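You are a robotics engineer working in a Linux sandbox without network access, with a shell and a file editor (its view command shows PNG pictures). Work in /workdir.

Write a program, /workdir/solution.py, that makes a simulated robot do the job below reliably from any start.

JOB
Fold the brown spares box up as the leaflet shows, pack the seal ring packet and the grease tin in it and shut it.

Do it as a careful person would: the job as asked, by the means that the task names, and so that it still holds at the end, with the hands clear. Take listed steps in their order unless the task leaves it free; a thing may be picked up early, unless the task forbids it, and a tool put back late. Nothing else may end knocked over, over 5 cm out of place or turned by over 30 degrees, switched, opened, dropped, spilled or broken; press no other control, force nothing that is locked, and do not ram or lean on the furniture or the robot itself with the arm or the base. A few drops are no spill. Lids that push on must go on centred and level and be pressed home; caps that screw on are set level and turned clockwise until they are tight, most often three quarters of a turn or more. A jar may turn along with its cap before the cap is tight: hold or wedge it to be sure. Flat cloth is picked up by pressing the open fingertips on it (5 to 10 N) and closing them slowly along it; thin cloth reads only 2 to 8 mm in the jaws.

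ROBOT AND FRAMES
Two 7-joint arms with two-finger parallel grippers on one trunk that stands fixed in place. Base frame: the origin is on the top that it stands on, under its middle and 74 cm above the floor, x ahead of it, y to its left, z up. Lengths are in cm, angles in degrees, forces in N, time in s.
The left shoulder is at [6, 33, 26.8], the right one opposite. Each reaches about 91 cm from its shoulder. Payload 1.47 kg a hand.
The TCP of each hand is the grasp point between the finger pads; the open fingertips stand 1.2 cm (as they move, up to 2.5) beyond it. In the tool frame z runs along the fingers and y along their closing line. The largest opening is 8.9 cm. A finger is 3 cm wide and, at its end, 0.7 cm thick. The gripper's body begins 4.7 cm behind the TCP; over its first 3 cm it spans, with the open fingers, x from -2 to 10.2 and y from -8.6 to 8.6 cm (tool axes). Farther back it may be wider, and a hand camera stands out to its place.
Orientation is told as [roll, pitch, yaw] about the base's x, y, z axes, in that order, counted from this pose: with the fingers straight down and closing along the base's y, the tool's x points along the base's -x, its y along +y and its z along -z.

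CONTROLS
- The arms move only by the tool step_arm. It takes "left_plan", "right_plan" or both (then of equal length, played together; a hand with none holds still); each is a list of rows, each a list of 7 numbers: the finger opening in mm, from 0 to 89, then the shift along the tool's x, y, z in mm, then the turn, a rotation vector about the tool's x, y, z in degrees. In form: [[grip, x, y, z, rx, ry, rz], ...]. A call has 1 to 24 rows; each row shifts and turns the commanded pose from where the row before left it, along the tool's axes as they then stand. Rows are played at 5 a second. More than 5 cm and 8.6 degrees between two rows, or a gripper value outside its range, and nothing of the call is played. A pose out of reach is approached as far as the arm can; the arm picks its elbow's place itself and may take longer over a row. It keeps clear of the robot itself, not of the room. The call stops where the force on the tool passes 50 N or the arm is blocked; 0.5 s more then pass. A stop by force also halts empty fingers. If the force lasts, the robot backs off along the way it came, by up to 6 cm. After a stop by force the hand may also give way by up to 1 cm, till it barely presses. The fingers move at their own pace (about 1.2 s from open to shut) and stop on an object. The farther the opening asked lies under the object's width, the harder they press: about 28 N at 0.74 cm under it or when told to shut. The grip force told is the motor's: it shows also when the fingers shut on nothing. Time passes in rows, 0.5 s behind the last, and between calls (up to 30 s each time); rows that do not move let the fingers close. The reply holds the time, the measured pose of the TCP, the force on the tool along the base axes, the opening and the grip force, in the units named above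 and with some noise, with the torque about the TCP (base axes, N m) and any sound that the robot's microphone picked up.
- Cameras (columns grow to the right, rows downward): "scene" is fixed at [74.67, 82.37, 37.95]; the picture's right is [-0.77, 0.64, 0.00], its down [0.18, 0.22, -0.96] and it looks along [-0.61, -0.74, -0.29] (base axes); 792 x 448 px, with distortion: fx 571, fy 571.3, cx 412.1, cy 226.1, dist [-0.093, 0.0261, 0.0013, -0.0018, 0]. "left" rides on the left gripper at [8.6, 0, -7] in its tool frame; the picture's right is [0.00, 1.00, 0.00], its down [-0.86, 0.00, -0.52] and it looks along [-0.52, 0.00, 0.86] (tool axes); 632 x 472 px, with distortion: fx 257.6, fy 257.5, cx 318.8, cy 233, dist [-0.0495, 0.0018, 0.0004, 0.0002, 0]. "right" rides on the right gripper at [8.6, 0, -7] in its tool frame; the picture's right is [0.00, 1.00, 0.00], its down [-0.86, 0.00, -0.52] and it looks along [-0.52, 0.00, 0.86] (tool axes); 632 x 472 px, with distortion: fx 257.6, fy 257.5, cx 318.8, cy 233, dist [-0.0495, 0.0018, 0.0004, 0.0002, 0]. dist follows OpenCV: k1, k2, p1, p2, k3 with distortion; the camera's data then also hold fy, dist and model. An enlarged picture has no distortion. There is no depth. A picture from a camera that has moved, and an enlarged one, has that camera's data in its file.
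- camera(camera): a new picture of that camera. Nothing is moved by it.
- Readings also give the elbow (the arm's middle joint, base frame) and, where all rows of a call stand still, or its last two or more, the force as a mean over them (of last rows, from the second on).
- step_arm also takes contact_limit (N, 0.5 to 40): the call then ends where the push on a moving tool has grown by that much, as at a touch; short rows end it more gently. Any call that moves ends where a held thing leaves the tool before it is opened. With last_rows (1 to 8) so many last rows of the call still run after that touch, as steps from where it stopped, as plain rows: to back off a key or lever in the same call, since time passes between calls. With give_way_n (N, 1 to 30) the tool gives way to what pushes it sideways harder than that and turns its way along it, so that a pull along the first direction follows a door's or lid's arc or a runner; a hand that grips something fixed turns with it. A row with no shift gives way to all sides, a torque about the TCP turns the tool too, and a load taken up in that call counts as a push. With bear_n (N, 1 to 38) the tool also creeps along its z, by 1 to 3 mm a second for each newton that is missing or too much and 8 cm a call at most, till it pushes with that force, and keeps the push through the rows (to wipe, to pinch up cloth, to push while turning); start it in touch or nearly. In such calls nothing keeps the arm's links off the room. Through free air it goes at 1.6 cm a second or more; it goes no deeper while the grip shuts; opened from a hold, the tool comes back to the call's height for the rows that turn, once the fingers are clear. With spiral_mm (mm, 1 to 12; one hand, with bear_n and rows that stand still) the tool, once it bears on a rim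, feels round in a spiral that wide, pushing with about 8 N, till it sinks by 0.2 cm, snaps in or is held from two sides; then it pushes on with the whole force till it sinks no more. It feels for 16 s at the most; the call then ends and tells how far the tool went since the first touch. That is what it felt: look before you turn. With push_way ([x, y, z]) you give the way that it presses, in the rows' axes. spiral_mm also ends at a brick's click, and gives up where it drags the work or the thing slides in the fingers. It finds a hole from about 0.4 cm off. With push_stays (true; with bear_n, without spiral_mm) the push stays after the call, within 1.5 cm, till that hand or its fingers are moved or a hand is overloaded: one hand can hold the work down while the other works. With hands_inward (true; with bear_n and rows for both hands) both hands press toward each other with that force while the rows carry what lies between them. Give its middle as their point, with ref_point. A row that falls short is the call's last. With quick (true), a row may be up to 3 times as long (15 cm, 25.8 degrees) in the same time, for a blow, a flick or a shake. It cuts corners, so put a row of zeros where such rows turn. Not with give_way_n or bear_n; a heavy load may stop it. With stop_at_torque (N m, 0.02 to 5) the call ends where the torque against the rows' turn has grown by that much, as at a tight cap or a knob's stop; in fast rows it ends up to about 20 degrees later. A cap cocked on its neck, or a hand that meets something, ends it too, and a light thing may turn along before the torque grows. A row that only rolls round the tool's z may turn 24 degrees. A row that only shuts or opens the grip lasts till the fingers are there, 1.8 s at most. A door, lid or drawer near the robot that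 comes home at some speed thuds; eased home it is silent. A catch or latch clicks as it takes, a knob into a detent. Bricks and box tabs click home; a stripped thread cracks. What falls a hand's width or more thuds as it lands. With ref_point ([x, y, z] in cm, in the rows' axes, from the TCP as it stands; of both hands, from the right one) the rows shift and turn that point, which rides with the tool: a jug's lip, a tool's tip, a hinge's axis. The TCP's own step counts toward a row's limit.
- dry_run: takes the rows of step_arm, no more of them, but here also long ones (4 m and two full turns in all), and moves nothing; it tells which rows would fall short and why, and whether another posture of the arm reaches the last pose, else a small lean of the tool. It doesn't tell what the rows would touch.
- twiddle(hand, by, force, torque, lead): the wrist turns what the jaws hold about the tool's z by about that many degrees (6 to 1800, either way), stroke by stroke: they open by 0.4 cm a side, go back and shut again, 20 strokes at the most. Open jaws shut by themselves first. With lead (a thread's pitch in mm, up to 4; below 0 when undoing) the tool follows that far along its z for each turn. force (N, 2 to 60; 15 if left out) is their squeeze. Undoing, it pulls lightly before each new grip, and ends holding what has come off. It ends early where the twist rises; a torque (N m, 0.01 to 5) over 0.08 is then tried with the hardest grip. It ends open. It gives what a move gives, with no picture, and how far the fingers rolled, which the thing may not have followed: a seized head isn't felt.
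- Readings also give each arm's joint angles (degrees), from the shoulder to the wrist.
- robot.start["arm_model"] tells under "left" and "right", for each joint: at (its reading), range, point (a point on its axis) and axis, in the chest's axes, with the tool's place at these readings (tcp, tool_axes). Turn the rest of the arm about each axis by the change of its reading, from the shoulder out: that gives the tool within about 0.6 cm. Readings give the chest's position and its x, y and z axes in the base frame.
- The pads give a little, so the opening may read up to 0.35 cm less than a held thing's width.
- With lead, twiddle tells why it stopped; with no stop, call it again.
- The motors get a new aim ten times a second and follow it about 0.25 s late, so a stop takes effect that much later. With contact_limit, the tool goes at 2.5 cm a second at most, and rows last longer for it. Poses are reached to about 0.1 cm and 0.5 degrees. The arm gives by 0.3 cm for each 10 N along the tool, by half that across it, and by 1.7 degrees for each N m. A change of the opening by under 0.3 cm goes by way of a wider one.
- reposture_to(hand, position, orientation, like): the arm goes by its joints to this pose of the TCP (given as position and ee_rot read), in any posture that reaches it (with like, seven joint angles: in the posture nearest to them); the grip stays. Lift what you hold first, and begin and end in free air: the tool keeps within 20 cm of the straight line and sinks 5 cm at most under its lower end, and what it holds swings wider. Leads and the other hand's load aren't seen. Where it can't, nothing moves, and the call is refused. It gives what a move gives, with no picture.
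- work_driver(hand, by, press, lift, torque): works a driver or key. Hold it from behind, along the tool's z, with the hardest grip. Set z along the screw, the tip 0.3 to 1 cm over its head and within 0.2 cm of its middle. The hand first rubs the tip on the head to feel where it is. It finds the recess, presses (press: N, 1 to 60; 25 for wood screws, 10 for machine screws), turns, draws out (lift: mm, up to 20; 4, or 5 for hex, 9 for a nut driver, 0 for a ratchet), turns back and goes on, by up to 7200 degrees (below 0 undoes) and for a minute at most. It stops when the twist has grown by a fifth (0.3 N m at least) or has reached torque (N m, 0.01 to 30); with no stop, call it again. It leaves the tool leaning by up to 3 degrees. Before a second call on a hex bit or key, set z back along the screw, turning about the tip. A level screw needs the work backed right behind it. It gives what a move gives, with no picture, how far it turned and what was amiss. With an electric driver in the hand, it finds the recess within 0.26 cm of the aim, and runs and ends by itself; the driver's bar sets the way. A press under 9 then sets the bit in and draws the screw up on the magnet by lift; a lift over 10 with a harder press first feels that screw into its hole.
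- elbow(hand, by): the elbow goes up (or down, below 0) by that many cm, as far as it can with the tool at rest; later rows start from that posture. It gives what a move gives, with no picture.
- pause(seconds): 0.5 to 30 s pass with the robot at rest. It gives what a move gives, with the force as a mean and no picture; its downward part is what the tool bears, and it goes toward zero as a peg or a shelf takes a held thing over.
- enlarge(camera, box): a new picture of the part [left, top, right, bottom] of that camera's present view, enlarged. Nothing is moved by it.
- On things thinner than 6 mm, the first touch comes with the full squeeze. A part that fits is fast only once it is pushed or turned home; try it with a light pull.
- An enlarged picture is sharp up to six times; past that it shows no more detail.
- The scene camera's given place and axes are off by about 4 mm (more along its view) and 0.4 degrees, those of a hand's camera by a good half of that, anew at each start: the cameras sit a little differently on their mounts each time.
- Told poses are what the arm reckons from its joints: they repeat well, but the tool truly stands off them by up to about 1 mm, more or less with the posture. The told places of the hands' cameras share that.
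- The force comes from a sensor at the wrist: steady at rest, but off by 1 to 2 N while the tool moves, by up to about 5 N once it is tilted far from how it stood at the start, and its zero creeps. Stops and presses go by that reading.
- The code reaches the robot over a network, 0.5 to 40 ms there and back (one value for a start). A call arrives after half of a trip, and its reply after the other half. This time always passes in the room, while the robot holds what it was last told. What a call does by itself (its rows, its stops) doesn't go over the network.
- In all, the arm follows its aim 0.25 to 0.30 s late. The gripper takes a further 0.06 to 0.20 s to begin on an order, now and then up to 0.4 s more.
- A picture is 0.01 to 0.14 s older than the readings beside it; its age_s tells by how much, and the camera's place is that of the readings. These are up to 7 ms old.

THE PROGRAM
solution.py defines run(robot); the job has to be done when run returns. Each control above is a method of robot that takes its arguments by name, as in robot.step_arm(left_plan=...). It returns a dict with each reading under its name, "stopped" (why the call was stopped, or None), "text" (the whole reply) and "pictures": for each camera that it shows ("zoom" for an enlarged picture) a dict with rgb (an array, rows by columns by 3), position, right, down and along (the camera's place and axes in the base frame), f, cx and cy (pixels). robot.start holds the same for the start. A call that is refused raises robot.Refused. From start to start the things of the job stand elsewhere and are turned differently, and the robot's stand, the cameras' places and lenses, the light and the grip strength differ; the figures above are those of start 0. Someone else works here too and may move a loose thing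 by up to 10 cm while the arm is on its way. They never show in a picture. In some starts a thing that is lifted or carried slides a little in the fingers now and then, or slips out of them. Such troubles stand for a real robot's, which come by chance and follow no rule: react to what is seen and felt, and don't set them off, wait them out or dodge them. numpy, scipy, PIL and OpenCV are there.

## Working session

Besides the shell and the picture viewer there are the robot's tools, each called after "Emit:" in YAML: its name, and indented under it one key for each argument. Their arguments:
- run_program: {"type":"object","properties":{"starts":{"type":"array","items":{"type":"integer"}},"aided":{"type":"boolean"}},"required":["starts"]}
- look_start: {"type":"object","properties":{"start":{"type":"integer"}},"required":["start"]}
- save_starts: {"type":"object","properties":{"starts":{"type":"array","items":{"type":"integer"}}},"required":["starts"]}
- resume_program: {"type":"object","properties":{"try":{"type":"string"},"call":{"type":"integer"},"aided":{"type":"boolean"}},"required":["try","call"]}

Start 0 reads:
t: 0.0
left_position: [44.15, 13.87, 24.88]
left_ee_rot: [0.0, 0.0, 0.0]
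left_contact_force: [0.0, 0.0, 0.0]
left_torque: [0.0, 0.0, 0.0]
left_opening: 8.88
left_grip_force: 0.0
left_joint angles: [39.9, -9.1, -12.5, 123.2, -2.2, 65.8, -151.6]
left_elbow: [7.0, 33.59, 56.48]
right_position: [45.84, -24.11, 24.08]
right_ee_rot: [0.0, 0.0, 0.0]
right_contact_force: [0.0, 0.0, 0.0]
right_torque: [0.0, 0.0, 0.0]
right_opening: 8.88
right_grip_force: 0.0
right_joint angles: [76.8, -24.0, -56.9, 126.8, -21.5, 68.3, -149.4]
right_elbow: [8.18, -43.11, 54.68]
chest position: [0.01, 0.0, 26.81]
chest axes: [[1.0, -0.0002, 0.0], [0.0002, 1.0, 0.0], [0.0, 0.0, 1.0]]
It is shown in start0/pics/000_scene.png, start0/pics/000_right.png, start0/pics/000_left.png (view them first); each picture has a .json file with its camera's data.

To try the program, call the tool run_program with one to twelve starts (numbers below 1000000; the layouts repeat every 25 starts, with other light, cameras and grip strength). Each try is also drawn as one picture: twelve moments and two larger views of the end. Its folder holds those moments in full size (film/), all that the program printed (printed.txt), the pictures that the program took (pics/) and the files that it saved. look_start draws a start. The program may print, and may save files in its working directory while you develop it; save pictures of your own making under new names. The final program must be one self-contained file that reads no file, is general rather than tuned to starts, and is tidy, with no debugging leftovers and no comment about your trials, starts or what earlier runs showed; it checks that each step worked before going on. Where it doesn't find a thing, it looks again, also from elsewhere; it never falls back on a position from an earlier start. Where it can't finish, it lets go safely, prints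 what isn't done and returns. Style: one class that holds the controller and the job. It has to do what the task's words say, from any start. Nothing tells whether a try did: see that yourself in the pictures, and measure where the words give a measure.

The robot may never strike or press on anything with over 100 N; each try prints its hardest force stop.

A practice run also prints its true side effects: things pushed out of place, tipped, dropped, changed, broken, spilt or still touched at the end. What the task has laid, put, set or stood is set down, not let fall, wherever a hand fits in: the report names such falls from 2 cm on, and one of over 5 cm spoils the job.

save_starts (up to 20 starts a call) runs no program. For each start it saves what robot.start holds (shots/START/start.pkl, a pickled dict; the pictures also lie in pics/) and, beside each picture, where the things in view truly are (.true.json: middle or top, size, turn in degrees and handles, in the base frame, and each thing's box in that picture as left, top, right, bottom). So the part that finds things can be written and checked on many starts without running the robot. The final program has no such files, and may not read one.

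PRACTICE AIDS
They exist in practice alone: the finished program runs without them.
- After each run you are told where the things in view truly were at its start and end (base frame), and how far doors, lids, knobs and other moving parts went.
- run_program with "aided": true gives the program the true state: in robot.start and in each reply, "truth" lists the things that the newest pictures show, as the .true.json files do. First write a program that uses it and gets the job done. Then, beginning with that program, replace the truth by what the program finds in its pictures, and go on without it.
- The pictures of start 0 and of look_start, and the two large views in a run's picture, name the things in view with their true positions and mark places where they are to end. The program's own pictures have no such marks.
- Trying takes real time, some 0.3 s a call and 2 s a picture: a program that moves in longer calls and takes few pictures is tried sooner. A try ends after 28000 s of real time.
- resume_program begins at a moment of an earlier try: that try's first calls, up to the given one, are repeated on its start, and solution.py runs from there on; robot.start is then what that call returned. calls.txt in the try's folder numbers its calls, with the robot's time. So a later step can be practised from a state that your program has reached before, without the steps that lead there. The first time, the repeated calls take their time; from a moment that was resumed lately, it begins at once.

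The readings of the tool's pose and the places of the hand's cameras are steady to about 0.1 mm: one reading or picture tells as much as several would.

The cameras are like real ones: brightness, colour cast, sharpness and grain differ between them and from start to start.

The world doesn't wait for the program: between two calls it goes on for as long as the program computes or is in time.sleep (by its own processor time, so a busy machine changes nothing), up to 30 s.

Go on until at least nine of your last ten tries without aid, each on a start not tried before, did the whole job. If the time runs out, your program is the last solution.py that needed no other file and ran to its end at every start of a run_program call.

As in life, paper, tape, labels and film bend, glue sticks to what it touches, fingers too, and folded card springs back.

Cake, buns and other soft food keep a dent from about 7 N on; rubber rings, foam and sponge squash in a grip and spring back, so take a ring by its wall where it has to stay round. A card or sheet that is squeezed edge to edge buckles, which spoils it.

```bash
cd /workdir; ls -laR . | head -50; nproc; free -g; python3 -V
```

```text
.:
total 16
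drwxr-xr-x  4 agent agent 4096 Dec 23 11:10 .
drwxr-xr-x 22 root  root  4096 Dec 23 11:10 ..
drwxr-xr-x  2 agent agent 4096 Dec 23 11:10 pics
drwxr-xr-x  3 agent agent 4096 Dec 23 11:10 start0

./pics:
total 8
drwxr-xr-x 2 agent agent 4096 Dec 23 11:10 .
drwxr-xr-x 4 agent agent 4096 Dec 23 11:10 ..

./start0:
total 12
drwxr-xr-x 3 agent agent 4096 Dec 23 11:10 .
drwxr-xr-x 4 agent agent 4096 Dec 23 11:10 ..
drwxr-xr-x 2 agent agent 4096 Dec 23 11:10 pics

./start0/pics:
total 1308
drwxr-xr-x 2 agent agent   4096 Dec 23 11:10 .
drwxr-xr-x 3 agent agent   4096 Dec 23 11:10 ..
-rw-r--r-- 1 agent agent    268 Jan  1  1970 000_left.json
-rw-r--r-- 1 agent agent 417309 Jan  1  1970 000_left.png
-rw-r--r-- 1 agent agent    271 Jan  1  1970 000_right.json
-rw-r--r-- 1 agent agent 421330 Jan  1  1970 000_right.png
-rw-r--r-- 1 agent agent    272 Jan  1  1970 000_scene.json
-rw-r--r-- 1 agent agent 476276 Jan  1  1970 000_scene.png
2
               total        used        free      shared  buff/cache   available
Mem:               3           0           3           0           0           3
Swap:              0           0           0
Python 3.13.15
```

View /workdir/start0/pics/000_scene.png

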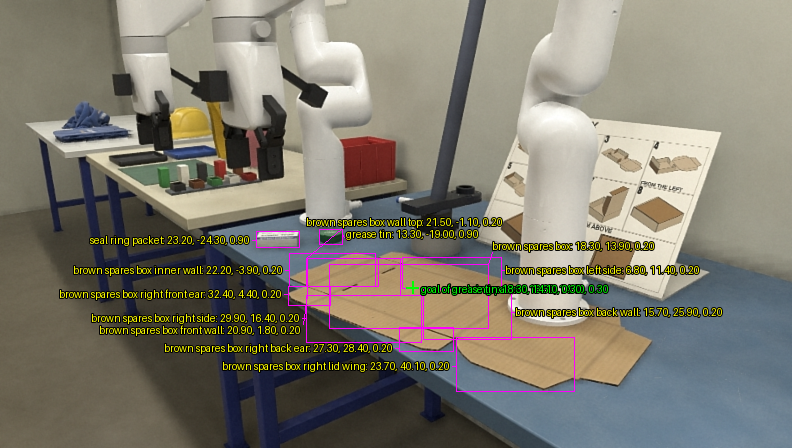

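View /workdir/start0/pics/000_right.png

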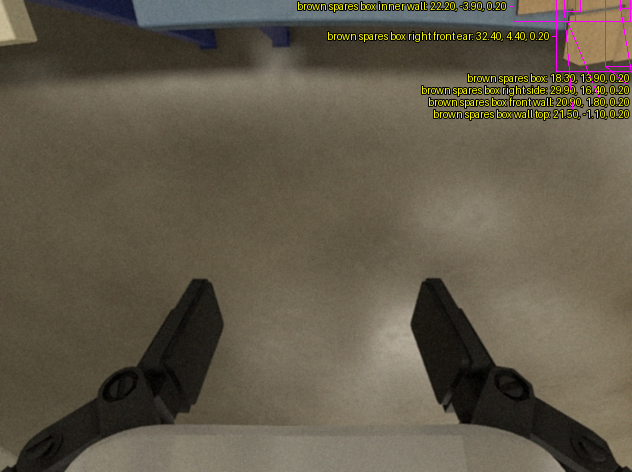

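View /workdir/start0/pics/000_left.png

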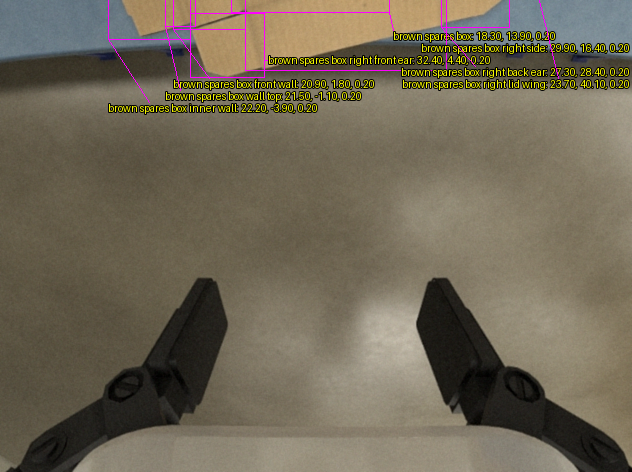

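Emit:
save_starts:
  starts: [0,1,2,3,4,5,6,7,8,9,10,11,12,13,14,15,16,17,18,19]

```text
shots/0: start.pkl, pics/000_scene.true.json, pics/000_right.true.json, pics/000_left.true.json
shots/1: start.pkl, pics/000_scene.true.json, pics/000_right.true.json, pics/000_left.true.json
shots/2: start.pkl, pics/000_scene.true.json, pics/000_right.true.json, pics/000_left.true.json
shots/3: start.pkl, pics/000_scene.true.json, pics/000_right.true.json, pics/000_left.true.json
shots/4: start.pkl, pics/000_scene.true.json, pics/000_right.true.json, pics/000_left.true.json
shots/5: start.pkl, pics/000_scene.true.json, pics/000_right.true.json, pics/000_left.true.json
shots/6: start.pkl, pics/000_scene.true.json, pics/000_right.true.json, pics/000_left.true.json
shots/7: start.pkl, pics/000_scene.true.json, pics/000_right.true.json, pics/000_left.true.json
shots/8: start.pkl, pics/000_scene.true.json, pics/000_right.true.json, pics/000_left.true.json
shots/9: start.pkl, pics/000_scene.true.json, pics/000_right.true.json, pics/000_left.true.json
shots/10: start.pkl, pics/000_scene.true.json, pics/000_right.true.json, pics/000_left.true.json
shots/11: start.pkl, pics/000_scene.true.json, pics/000_right.true.json, pics/000_left.true.json
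shots/12: start.pkl, pics/000_scene.true.json, pics/000_right.true.json, pics/000_left.true.json
shots/13: start.pkl, pics/000_scene.true.json, pics/000_right.true.json, pics/000_left.true.json
shots/14: start.pkl, pics/000_scene.true.json, pics/000_right.true.json, pics/000_left.true.json
shots/15: start.pkl, pics/000_scene.true.json, pics/000_right.true.json, pics/000_left.true.json
shots/16: start.pkl, pics/000_scene.true.json, pics/000_right.true.json, pics/000_left.true.json
shots/17: start.pkl, pics/000_scene.true.json, pics/000_right.true.json, pics/000_left.true.json
shots/18: start.pkl, pics/000_scene.true.json, pics/000_right.true.json, pics/000_left.true.json
shots/19: start.pkl, pics/000_scene.true.json, pics/000_right.true.json, pics/000_left.true.json
```

```bash
cd /workdir; cat start0/pics/*.json; ls -R shots | head -30
```

```text
{"position": [35.53, 13.8, 31.9], "right": [-0.0003, 1.0, 0.0003], "down": [0.8561, 0.0002, 0.5169], "along": [0.5169, 0.0005, -0.8561], "f": 257.6, "cx": 318.8, "cy": 233.0, "fy": 257.5, "dist": [-0.0495, 0.0018, 0.0004, 0.0002, 0], "model": "radial", "age_s": 0.109}{"position": [37.36, -24.15, 31.04], "right": [-0.0007, 1.0, 0.0006], "down": [0.8561, 0.0003, 0.5169], "along": [0.5169, 0.0009, -0.8561], "f": 257.6, "cx": 318.8, "cy": 233.0, "fy": 257.5, "dist": [-0.0495, 0.0018, 0.0004, 0.0002, 0], "model": "radial", "age_s": 0.109}{"position": [74.67, 82.37, 37.95], "right": [-0.7718, 0.6359, 0.0], "down": [0.1845, 0.2239, -0.957], "along": [-0.6086, -0.7386, -0.2901], "f": 571.0, "cx": 412.1, "cy": 226.1, "fy": 571.3, "dist": [-0.093, 0.0261, 0.0013, -0.0018, 0], "model": "radial", "age_s": 0.091}shots:
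0
1
10
11
12
13
14
15
16
17
18
19
2
3
4
5
6
7
8
9

shots/0:
pics
start.pkl

shots/0/pics:
000_left.json
000_left.png
000_left.true.json
```

```bash
cd /workdir; cat shots/0/pics/000_scene.true.json; echo; python3 -c "
import pickle,pprint
s=pickle.load(open('shots/0/start.pkl','rb'))
for k,v in s.items():
    if k=='pictures':
        for c,p in v.items(): print(c,{a:(b.shape if a=='rgb' else b) for a,b in p.items()})
    else: print(k,':',v)
"; pip list 2>/dev/null
```

```text
{"time_s": 0.0, "things": [{"name": "brown spares box", "centre": [18.3, 13.9, 0.2], "size": [18.3, 19.3, 0.3], "yaw": 12.0, "tilt": 0, "foot_top_z": [0.0, 0.3], "box": [329, 264, 488, 328]}, {"name": "seal ring packet", "centre": [23.2, -24.3, 0.9], "size": [8.5, 5.2, 1.8], "yaw": -33.0, "tilt": 0, "foot_top_z": [0.0, 1.8], "box": [256, 231, 299, 247]}, {"name": "brown spares box inside", "top": [18.3, 14.1, 0.3], "size": [15.6, 15.6], "yaw": 12.0}, {"name": "grease tin", "centre": [13.3, -19.0, 0.9], "size": [5.1, 5.1, 1.8], "yaw": -20.0, "tilt": 0, "foot_top_z": [0.0, 1.8], "box": [319, 229, 342, 244]}, {"name": "brown spares box right side", "centre": [29.9, 16.4, 0.2], "moves": "turns", "axis": [0.21, -0.98, 0.0], "pivot": [27.2, 15.8, 0.2], "now": 0.0, "shut_open": [90.0, 0.0], "box": [306, 295, 421, 342]}, {"name": "brown spares box right front ear", "centre": [32.4, 4.4, 0.2], "handles": [[32.5, 2.1, 0.2]], "moves": "turns", "axis": [-0.98, -0.21, 0.0], "pivot": [31.9, 7.3, 0.2], "now": -0.0, "shut_open": [90.0, 0.0], "box": [288, 286, 330, 305]}, {"name": "brown spares box right back ear", "centre": [27.3, 28.4, 0.2], "handles": [[26.4, 30.5, 0.2]], "moves": "turns", "axis": [0.98, 0.21, 0.0], "pivot": [27.9, 25.5, 0.2], "now": 0.0, "shut_open": [90.0, 0.0], "box": [399, 327, 453, 351]},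 {"name": "brown spares box front wall", "centre": [20.9, 1.8, 0.2], "moves": "turns", "axis": [-0.98, -0.21, 0.0], "pivot": [20.3, 4.5, 0.2], "now": -0.0, "shut_open": [90.0, 0.0], "box": [307, 258, 400, 295]}, {"name": "brown spares box wall top", "centre": [21.5, -1.1, 0.2], "moves": "turns", "axis": [-0.98, -0.21, 0.0], "pivot": [21.5, -0.7, 0.2], "now": -0.0, "shut_open": [90.0, 0.0], "box": [306, 258, 378, 286]}, {"name": "brown spares box inner wall", "centre": [22.2, -3.9, 0.2], "handles": [[22.5, -5.7, 0.2]], "moves": "turns", "axis": [-0.98, -0.21, 0.0], "pivot": [21.6, -1.4, 0.2], "now": -0.0, "shut_open": [90.0, 0.0], "box": [289, 253, 375, 286]}, {"name": "brown spares box back wall", "centre": [15.7, 25.9, 0.2], "moves": "turns", "axis": [0.98, 0.21, 0.0], "pivot": [16.3, 23.3, 0.2], "now": -0.0, "shut_open": [90.0, 0.0], "box": [423, 289, 511, 339]}, {"name": "brown spares box right lid wing", "centre": [23.7, 40.1, 0.2], "handles": [[25.0, 41.6, 0.2]], "moves": "turns", "axis": [0.21, -0.98, 0.0], "pivot": [21.7, 39.3, 0.2], "now": 0.0, "shut_open": [90.0, 0.0], "box": [456, 337, 574, 391]}, {"name": "brown spares box left side", "centre": [6.8, 11.4, 0.2], "moves": "turns", "axis": [-0.21, 0.98, 0.0], "pivot": [9.4, 12.0, 0.2], "now": 0.0, "shut_open": [90.0, 0.0], "box": [402, 257, 501, 288]}]}
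stopped : None
text : t: 0.0
left_position: [44.15, 13.87, 24.88]
left_ee_rot: [0.0, 0.0, 0.0]
left_contact_force: [0.0, 0.0, 0.0]
left_torque: [0.0, 0.0, 0.0]
left_opening: 8.88
left_grip_force: 0.0
left_joint angles: [39.9, -9.1, -12.5, 123.2, -2.2, 65.8, -151.6]
left_elbow: [7.0, 33.59, 56.48]
right_position: [45.84, -24.11, 24.08]
right_ee_rot: [0.0, 0.0, 0.0]
right_contact_force: [0.0, 0.0, 0.0]
right_torque: [0.0, 0.0, 0.0]
right_opening: 8.88
right_grip_force: 0.0
right_joint angles: [76.8, -24.0, -56.9, 126.8, -21.5, 68.3, -149.4]
right_elbow: [8.18, -43.11, 54.68]
chest position: [0.01, 0.0, 26.81]
chest axes: [[1.0, -0.0002, 0.0], [0.0002, 1.0, 0.0], [0.0, 0.0, 1.0]]
t : 0.0
left_position : [44.15, 13.87, 24.88]
left_ee_rot : [0.0, 0.0, 0.0]
left_contact_force : [0.0, 0.0, 0.0]
left_torque : [0.0, 0.0, 0.0]
left_opening : 8.88
left_grip_force : 0.0
left_joint angles : [39.9, -9.1, -12.5, 123.2, -2.2, 65.8, -151.6]
left_elbow : [7.0, 33.59, 56.48]
right_position : [45.84, -24.11, 24.08]
right_ee_rot : [0.0, 0.0, 0.0]
right_contact_force : [0.0, 0.0, 0.0]
right_torque : [0.0, 0.0, 0.0]
right_opening : 8.88
right_grip_force : 0.0
right_joint angles : [76.8, -24.0, -56.9, 126.8, -21.5, 68.3, -149.4]
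right_elbow : [8.18, -43.11, 54.68]
chest position : [0.01, 0.0, 26.81]
chest axes : [[1.0, -0.0002, 0.0], [0.0002, 1.0, 0.0], [0.0, 0.0, 1.0]]
scene {'position': array([74.67, 82.37, 37.95]), 'right': array([-0.7718,  0.6359,  0.    ]), 'down': array([ 0.1845,  0.2239, -0.957 ]), 'along': array([-0.6086, -0.7386, -0.2901]), 'f': 571.0, 'cx': 412.1, 'cy': 226.1, 'fy': 571.3, 'dist': array([-0.093 ,  0.0261,  0.0013, -0.0018,  0.    ]), 'model': 'radial', 'age_s': 0.091, 'rgb': (448, 792, 3)}
right {'position': array([ 37.36, -24.15,  31.04]), 'right': array([-7.e-04,  1.e+00,  6.e-04]), 'down': array([8.561e-01, 3.000e-04, 5.169e-01]), 'along': array([ 0.5169,  0.0009, -0.8561]), 'f': 257.6, 'cx': 318.8, 'cy': 233.0, 'fy': 257.5, 'dist': array([-0.0495,  0.0018,  0.0004,  0.0002,  0.    ]), 'model': 'radial', 'age_s': 0.109, 'rgb': (472, 632, 3)}
left {'position': array([35.53, 13.8 , 31.9 ]), 'right': array([-3.e-04,  1.e+00,  3.e-04]), 'down': array([8.561e-01, 2.000e-04, 5.169e-01]), 'along': array([ 5.169e-01,  5.000e-04, -8.561e-01]), 'f': 257.6, 'cx': 318.8, 'cy': 233.0, 'fy': 257.5, 'dist': array([-0.0495,  0.0018,  0.0004,  0.0002,  0.    ]), 'model': 'radial', 'age_s': 0.109, 'rgb': (472, 632, 3)}
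arm_model : {'left': {'at': [39.9, -9.14, -12.54, 123.16, -2.17, 65.79, -151.62], 'range': [[-175.0, 175.0], [-116.0, 118.0], [-175.0, 175.0], [-3.0, 181.0], [-175.0, 175.0], [-95.0, 178.0], [-175.0, 175.0]], 'point': [[6.0, 33.0, 0.0], [6.0, 33.0, 0.0], [2.43, 35.99, 28.93], [7.04, 33.61, 29.75], [37.45, 17.5, 22.76], [37.45, 17.5, 22.76], [44.14, 13.89, 13.06]], 'axis': [[0.0, 0.0, -1.0], [0.6414, 0.7672, 0.0], [0.1219, -0.1019, -0.9873], [0.4617, 0.8864, -0.0345], [-0.8022, 0.4338, 0.4102], [0.4757, 0.8796, 0.0], [0.0001, 0.0, 1.0]], 'slides': [False, False, False, False, False, False, False], 'tcp': [44.13, 13.89, -1.92], 'tool_axes': [[-1.0, 0.0005, 0.0001], [0.0005, 1.0, 0.0], [-0.0001, 0.0, -1.0]]}, 'right': {'at': [76.81, -24.03, -56.94, 126.82, -21.53, 68.32, -149.41], 'range': [[-175.0, 175.0], [-116.0, 118.0], [-175.0, 175.0], [-3.0, 181.0], [-175.0, 175.0], [-95.0, 178.0], [-175.0, 175.0]], 'point': [[6.0, -33.0, 0.0], [6.0, -33.0, 0.0], [3.28, -44.62, 26.76], [8.16, -43.07, 27.93], [39.3, -27.97, 21.97], [39.3, -27.97, 21.97], [45.84, -24.1, 12.27]], 'axis': [[0.0, 0.0, 1.0], [-0.9736, 0.2281, 0.0], [-0.0929, -0.3964, 0.9134], [-0.3566, 0.8697, 0.3412], [0.7998, 0.4729, -0.3696], [-0.5089, 0.8608, 0.0003], [-0.0003, 0.0002, -1.0]], 'slides': [False, False, False, False, False, False, False], 'tcp': [45.83, -24.1, -2.71], 'tool_axes': [[-1.0, 0.0, 0.0003], [0.0, 1.0, 0.0002], [-0.0003, 0.0002, -1.0]]}}
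```

Emit:
save_starts:
  starts: [20,21,22,23,24]

```text
shots/20: start.pkl, pics/000_scene.true.json, pics/000_right.true.json, pics/000_left.true.json
shots/21: start.pkl, pics/000_scene.true.json, pics/000_right.true.json, pics/000_left.true.json
shots/22: start.pkl, pics/000_scene.true.json, pics/000_right.true.json, pics/000_left.true.json
shots/23: start.pkl, pics/000_scene.true.json, pics/000_right.true.json, pics/000_left.true.json
shots/24: start.pkl, pics/000_scene.true.json, pics/000_right.true.json, pics/000_left.true.json
```

```bash
cd /workdir; python3 -m pip list 2>/dev/null; python3 -c "
import json,glob,pickle
for i in range(25):
    T={}
    for f in glob.glob(f'shots/{i}/pics/*.true.json'):
        for t in json.load(open(f))['things']: T[t['name']]=t
    s=pickle.load(open(f'shots/{i}/start.pkl','rb'))
    print(i,[ (n[:6],T[n]['centre'],T[n]['size'],T[n]['yaw']) for n in T if 'size' in T[n] and 'centre' in T[n]], s['left_position'],s['right_position'],s['chest position'], s['pictures']['scene']['position'])
"
python3 -c "
import pickle,numpy as np,cv2
ims=[pickle.load(open(f'/workdir/shots/{i}/start.pkl','rb'))['pictures']['scene']['rgb'] for i in range(25)]
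print([i.shape for i in ims])
ims=[cv2.resize(i,(660,373)) for i in ims]
for k in range(2):
  cv2.imwrite(f'/tmp/m{k}.png',np.vstack([np.hstack(ims[k*12+r*3:k*12+r*3+3]) for r in range(4)])[:,:,::-1])
"
```

```text
0 [('brown ', [18.3, 13.9, 0.2], [18.3, 19.3, 0.3], 12.0), ('seal r', [23.2, -24.3, 0.9], [8.5, 5.2, 1.8], -33.0), ('grease', [13.3, -19.0, 0.9], [5.1, 5.1, 1.8], -20.0)] [44.15, 13.87, 24.88] [45.84, -24.11, 24.08] [0.01, 0.0, 26.81] [74.67 82.37 37.95]
1 [('brown ', [18.6, 12.5, 0.2], [18.3, 19.3, 0.3], -19.0), ('seal r', [23.1, -23.0, 0.9], [8.5, 5.2, 1.8], -156.0), ('grease', [8.8, -22.2, 0.9], [5.1, 5.1, 1.8], -108.0)] [46.22, 2.4, 33.32] [37.42, -27.2, 32.52] [0.03, -0.02, 26.8] [ 37.83 -12.78 103.5 ]
2 [('brown ', [18.3, 0.0, 0.2], [18.3, 19.3, 0.3], -6.0), ('seal r', [27.5, -30.2, 0.9], [8.5, 5.2, 1.8], -175.0), ('grease', [17.6, -32.4, 0.9], [5.1, 5.1, 1.8], 154.0)] [38.55, -6.95, 31.74] [43.66, -46.93, 27.92] [-0.01, 0.01, 26.79] [ 86.15 -76.73 102.58]
3 [('brown ', [17.4, 13.3, 0.2], [18.3, 19.3, 0.3], -10.0), ('seal r', [20.2, -15.1, 0.9], [8.5, 5.2, 1.8], -133.0), ('grease', [8.2, -23.6, 0.9], [5.1, 5.1, 1.8], 26.0)] [37.97, 9.59, 30.49] [38.4, -25.86, 34.17] [-0.01, 0.01, 26.78] [70.41 65.92 66.87]
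4 [('brown ', [19.2, 9.2, 0.2], [18.3, 19.3, 0.3], -2.0), ('seal r', [29.8, -21.8, 0.9], [8.5, 5.2, 1.8], -98.0), ('grease', [4.2, -14.0, 0.9], [5.1, 5.1, 1.8], 108.0)] [38.06, 9.19, 33.44] [38.8, -25.28, 34.15] [-0.01, -0.0, 26.82] [134.57 151.43 140.57]
5 [('brown ', [15.9, -1.7, 0.2], [18.3, 19.3, 0.3], -175.0), ('seal r', [17.2, 27.0, 0.9], [8.5, 5.2, 1.8], 19.0), ('grease', [28.0, 26.2, 0.9], [5.1, 5.1, 1.8], -17.0), ('marker', [45.0, 34.0, 0.9], [13.5, 2.0, 1.8], -70.0), ('parts ', [49.0, 71.0, 6.3], [15.0, 23.5, 12.5], -90.0), ('leafle', [42.9, -25.5, 13.3], [42.0, 19.3, 26.5], -99.0)] [38.5, 44.53, 32.1] [38.66, 6.44, 32.55] [-0.0, -0.0, 26.8] [-16.46   9.53 107.46]
6 [('brown ', [23.1, 5.9, 0.2], [18.3, 19.3, 0.3], 38.0), ('seal r', [24.7, -33.9, 0.9], [8.5, 5.2, 1.8], -33.0), ('grease', [16.7, -20.0, 0.9], [5.1, 5.1, 1.8], -178.0)] [46.17, 3.21, 26.39] [25.46, -68.0, 32.24] [0.01, -0.01, 26.8] [ 65.41 -73.64  96.23]
7 [('brown ', [13.4, 16.4, 0.2], [18.3, 19.3, 0.3], 2.0), ('seal r', [13.9, -13.6, 0.9], [8.5, 5.2, 1.8], 168.0), ('grease', [14.7, -22.1, 0.9], [5.1, 5.1, 1.8], -174.0)] [36.93, 13.04, 32.24] [43.14, -16.82, 28.24] [-0.01, -0.0, 26.8] [ 51.57 -66.37  50.06]
8 [('brown ', [17.2, 16.4, 0.2], [18.3, 19.3, 0.3], 7.0), ('seal r', [10.9, -20.2, 0.9], [8.5, 5.2, 1.8], -171.0), ('grease', [3.7, -10.4, 0.9], [5.1, 5.1, 1.8], 94.0)] [37.15, 27.68, 34.09] [45.53, -8.29, 26.02] [-0.01, 0.0, 26.8] [ 72.78 -43.64 113.16]
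9 [('brown ', [21.0, -11.8, 0.2], [18.3, 19.3, 0.3], -174.0), ('seal r', [3.9, 12.1, 0.9], [8.5, 5.2, 1.8], 53.0), ('grease', [15.0, 18.3, 0.9], [5.1, 5.1, 1.8], -152.0), ('leafle', [47.5, -8.3, 13.3], [42.0, 19.3, 26.5], -89.0), ('marker', [45.0, 34.0, 0.9], [13.5, 2.0, 1.8], -70.0)] [41.53, 20.43, 32.26] [45.44, -8.75, 27.75] [0.0, 0.02, 26.77] [-18.2   42.03  84.64]
10 [('brown ', [23.7, 7.5, 0.2], [18.3, 19.3, 0.3], 1.0), ('seal r', [24.5, -26.1, 0.9], [8.5, 5.2, 1.8], 120.0), ('grease', [11.6, -23.1, 0.9], [5.1, 5.1, 1.8], -118.0)] [45.82, 6.47, 23.3] [43.98, -39.72, 27.77] [0.01, -0.01, 26.8] [ 47.33 -22.41 104.8 ]
11 [('brown ', [17.1, -8.4, 0.2], [18.3, 19.3, 0.3], -177.0), ('seal r', [4.1, 18.0, 0.9], [8.5, 5.2, 1.8], -76.0), ('grease', [16.7, 26.1, 0.9], [5.1, 5.1, 1.8], -47.0), ('marker', [45.0, 34.0, 0.9], [13.5, 2.0, 1.8], -70.0), ('leafle', [43.8, -10.6, 13.3], [42.0, 19.3, 26.5], -93.0), ('parts ', [49.0, 71.0, 6.3], [15.0, 23.5, 12.5], -90.0)] [45.1, 45.54, 23.89] [38.87, 4.62, 32.81] [-0.01, 0.02, 26.8] [-18.86  25.8  111.07]
12 [('brown ', [17.0, 12.5, 0.2], [18.3, 19.3, 0.3], 12.0), ('seal r', [23.8, -17.8, 0.9], [8.5, 5.2, 1.8], -8.0)] [43.9, 14.64, 24.4] [43.06, -17.13, 25.47] [-0.01, -0.01, 26.8] [104.65  76.53  84.72]
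13 [('brown ', [16.5, -7.0, 0.2], [18.3, 19.3, 0.3], 173.0), ('seal r', [2.6, 21.1, 0.9], [8.5, 5.2, 1.8], 29.0), ('leafle', [43.6, -19.4, 13.3], [42.0, 19.3, 26.5], -95.0), ('parts ', [49.0, 71.0, 6.3], [15.0, 23.5, 12.5], -90.0), ('marker', [45.0, 34.0, 0.9], [13.5, 2.0, 1.8], -70.0)] [39.01, 53.8, 32.45] [46.25, 1.66, 32.55] [0.01, 0.01, 26.79] [-33.98  71.98 129.06]
14 [('brown ', [19.7, 12.4, 0.2], [18.3, 19.3, 0.3], -8.0), ('seal r', [22.8, -27.3, 0.9], [8.5, 5.2, 1.8], -96.0), ('grease', [15.0, -13.9, 0.9], [5.1, 5.1, 1.8], -146.0)] [45.89, 5.94, 24.76] [43.74, -30.7, 26.83] [0.0, -0.0, 26.79] [66.22 75.32 63.6 ]
15 [('brown ', [11.2, -15.7, 0.2], [18.3, 19.3, 0.3], 2.0), ('seal r', [18.9, -43.7, 0.9], [8.5, 5.2, 1.8], 54.0), ('grease', [7.6, -53.0, 0.9], [5.1, 5.1, 1.8], 102.0), ('marker', [-25.0, -64.0, 0.9], [13.5, 2.0, 1.8], 110.0)] [46.3, -0.64, 24.73] [6.83, -73.01, 28.63] [0.01, 0.01, 26.8] [46.41 51.51 68.16]
16 [('brown ', [20.1, -8.2, 0.2], [18.3, 19.3, 0.3], 175.0), ('seal r', [7.4, 17.1, 0.9], [8.5, 5.2, 1.8], 114.0), ('grease', [33.3, 19.6, 0.9], [5.1, 5.1, 1.8], 16.0), ('leafle', [50.0, -9.5, 13.3], [42.0, 19.3, 26.5], -89.0), ('marker', [45.0, 34.0, 0.9], [13.5, 2.0, 1.8], -70.0)] [37.69, 26.85, 30.24] [46.06, -4.4, 25.86] [-0.0, 0.01, 26.8] [-30.01  46.63  72.28]
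17 [('brown ', [17.0, -9.6, 0.2], [18.3, 19.3, 0.3], 180.0), ('seal r', [-0.3, 16.5, 0.9], [8.5, 5.2, 1.8], -168.0), ('grease', [17.2, 25.3, 0.9], [5.1, 5.1, 1.8], -58.0), ('leafle', [44.1, -23.5, 13.3], [42.0, 19.3, 26.5], -94.0), ('marker', [45.0, 34.0, 0.9], [13.5, 2.0, 1.8], -70.0)] [37.05, 27.72, 30.11] [45.32, -9.37, 27.33] [-0.0, 0.0, 26.81] [-32.24  38.99  84.05]
18 [('brown ', [15.2, -12.4, 0.2], [18.3, 19.3, 0.3], -177.0), ('seal r', [2.4, 15.1, 0.9], [8.5, 5.2, 1.8], -104.0), ('grease', [14.4, 15.6, 0.9], [5.1, 5.1, 1.8], -158.0), ('leafle', [44.1, -8.8, 13.3], [42.0, 19.3, 26.5], -102.0), ('marker', [45.0, 34.0, 0.9], [13.5, 2.0, 1.8], -70.0)] [38.3, 8.1, 31.62] [42.07, -19.24, 24.59] [-0.0, 0.01, 26.8] [ 2.28 92.65 87.13]
19 [('brown ', [19.4, 16.8, 0.2], [18.3, 19.3, 0.3], -4.0), ('seal r', [16.1, -20.3, 0.9], [8.5, 5.2, 1.8], 100.0), ('grease', [2.4, -11.1, 0.9], [5.1, 5.1, 1.8], 144.0)] [41.86, 19.65, 30.92] [37.02, -12.65, 30.3] [-0.0, 0.0, 26.79] [58.29 61.34 83.23]
20 [('brown ', [19.4, -10.0, 0.2], [18.3, 19.3, 0.3], -2.0), ('seal r', [18.4, -51.5, 0.9], [8.5, 5.2, 1.8], 145.0), ('grease', [25.7, -36.9, 0.9], [5.1, 5.1, 1.8], 155.0), ('marker', [-15.0, -54.0, 0.9], [13.5, 2.0, 1.8], 110.0), ('parts ', [-19.0, -91.0, 6.3], [15.0, 23.5, 12.5], 90.0)] [46.29, -0.92, 28.89] [6.86, -72.99, 27.31] [0.0, 0.0, 26.79] [62.8  50.16 68.94]
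21 [('brown ', [17.1, 14.6, 0.2], [18.3, 19.3, 0.3], 19.0), ('seal r', [25.9, -12.7, 0.9], [8.5, 5.2, 1.8], 70.0), ('grease', [16.2, -13.8, 0.9], [5.1, 5.1, 1.8], 51.0)] [50.27, 40.41, 31.15] [45.57, -8.0, 23.71] [0.0, 0.02, 26.8] [  85.87 -104.6   108.32]
22 [('brown ', [19.3, 12.2, 0.2], [18.3, 19.3, 0.3], -4.0), ('seal r', [29.7, -17.1, 0.9], [8.5, 5.2, 1.8], -14.0), ('grease', [9.2, -14.9, 0.9], [5.1, 5.1, 1.8], 76.0)] [53.54, 32.02, 24.37] [37.87, -9.92, 32.42] [-0.0, -0.01, 26.8] [ 68.61 -44.93  67.1 ]
23 [('brown ', [24.1, 10.0, 0.2], [18.3, 19.3, 0.3], 1.0), ('seal r', [11.0, -23.3, 0.9], [8.5, 5.2, 1.8], -178.0), ('grease', [8.5, -10.2, 0.9], [5.1, 5.1, 1.8], 38.0)] [36.83, 13.31, 30.64] [41.02, -21.4, 27.0] [0.01, -0.0, 26.81] [116.79 106.35 104.6 ]
24 [('brown ', [7.6, 16.8, 0.2], [18.3, 19.3, 0.3], -180.0), ('seal r', [-0.6, 46.9, 0.9], [8.5, 5.2, 1.8], -115.0), ('grease', [22.7, 45.8, 0.9], [5.1, 5.1, 1.8], -28.0), ('leafle', [36.7, 5.4, 13.3], [42.0, 19.3, 26.5], -90.0)] [6.84, 73.03, 34.13] [46.19, 3.4, 24.85] [-0.0, -0.0, 26.79] [-24.87 -38.94  77.88]
[(448, 792, 3), (448, 792, 3), (448, 792, 3), (448, 792, 3), (448, 792, 3), (448, 792, 3), (448, 792, 3), (448, 792, 3), (448, 792, 3), (448, 792, 3), (448, 792, 3), (448, 792, 3), (448, 792, 3), (448, 792, 3), (448, 792, 3), (448, 792, 3), (448, 792, 3), (448, 792, 3), (448, 792, 3), (448, 792, 3), (448, 792, 3), (448, 792, 3), (448, 792, 3), (448, 792, 3), (448, 792, 3)]
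```

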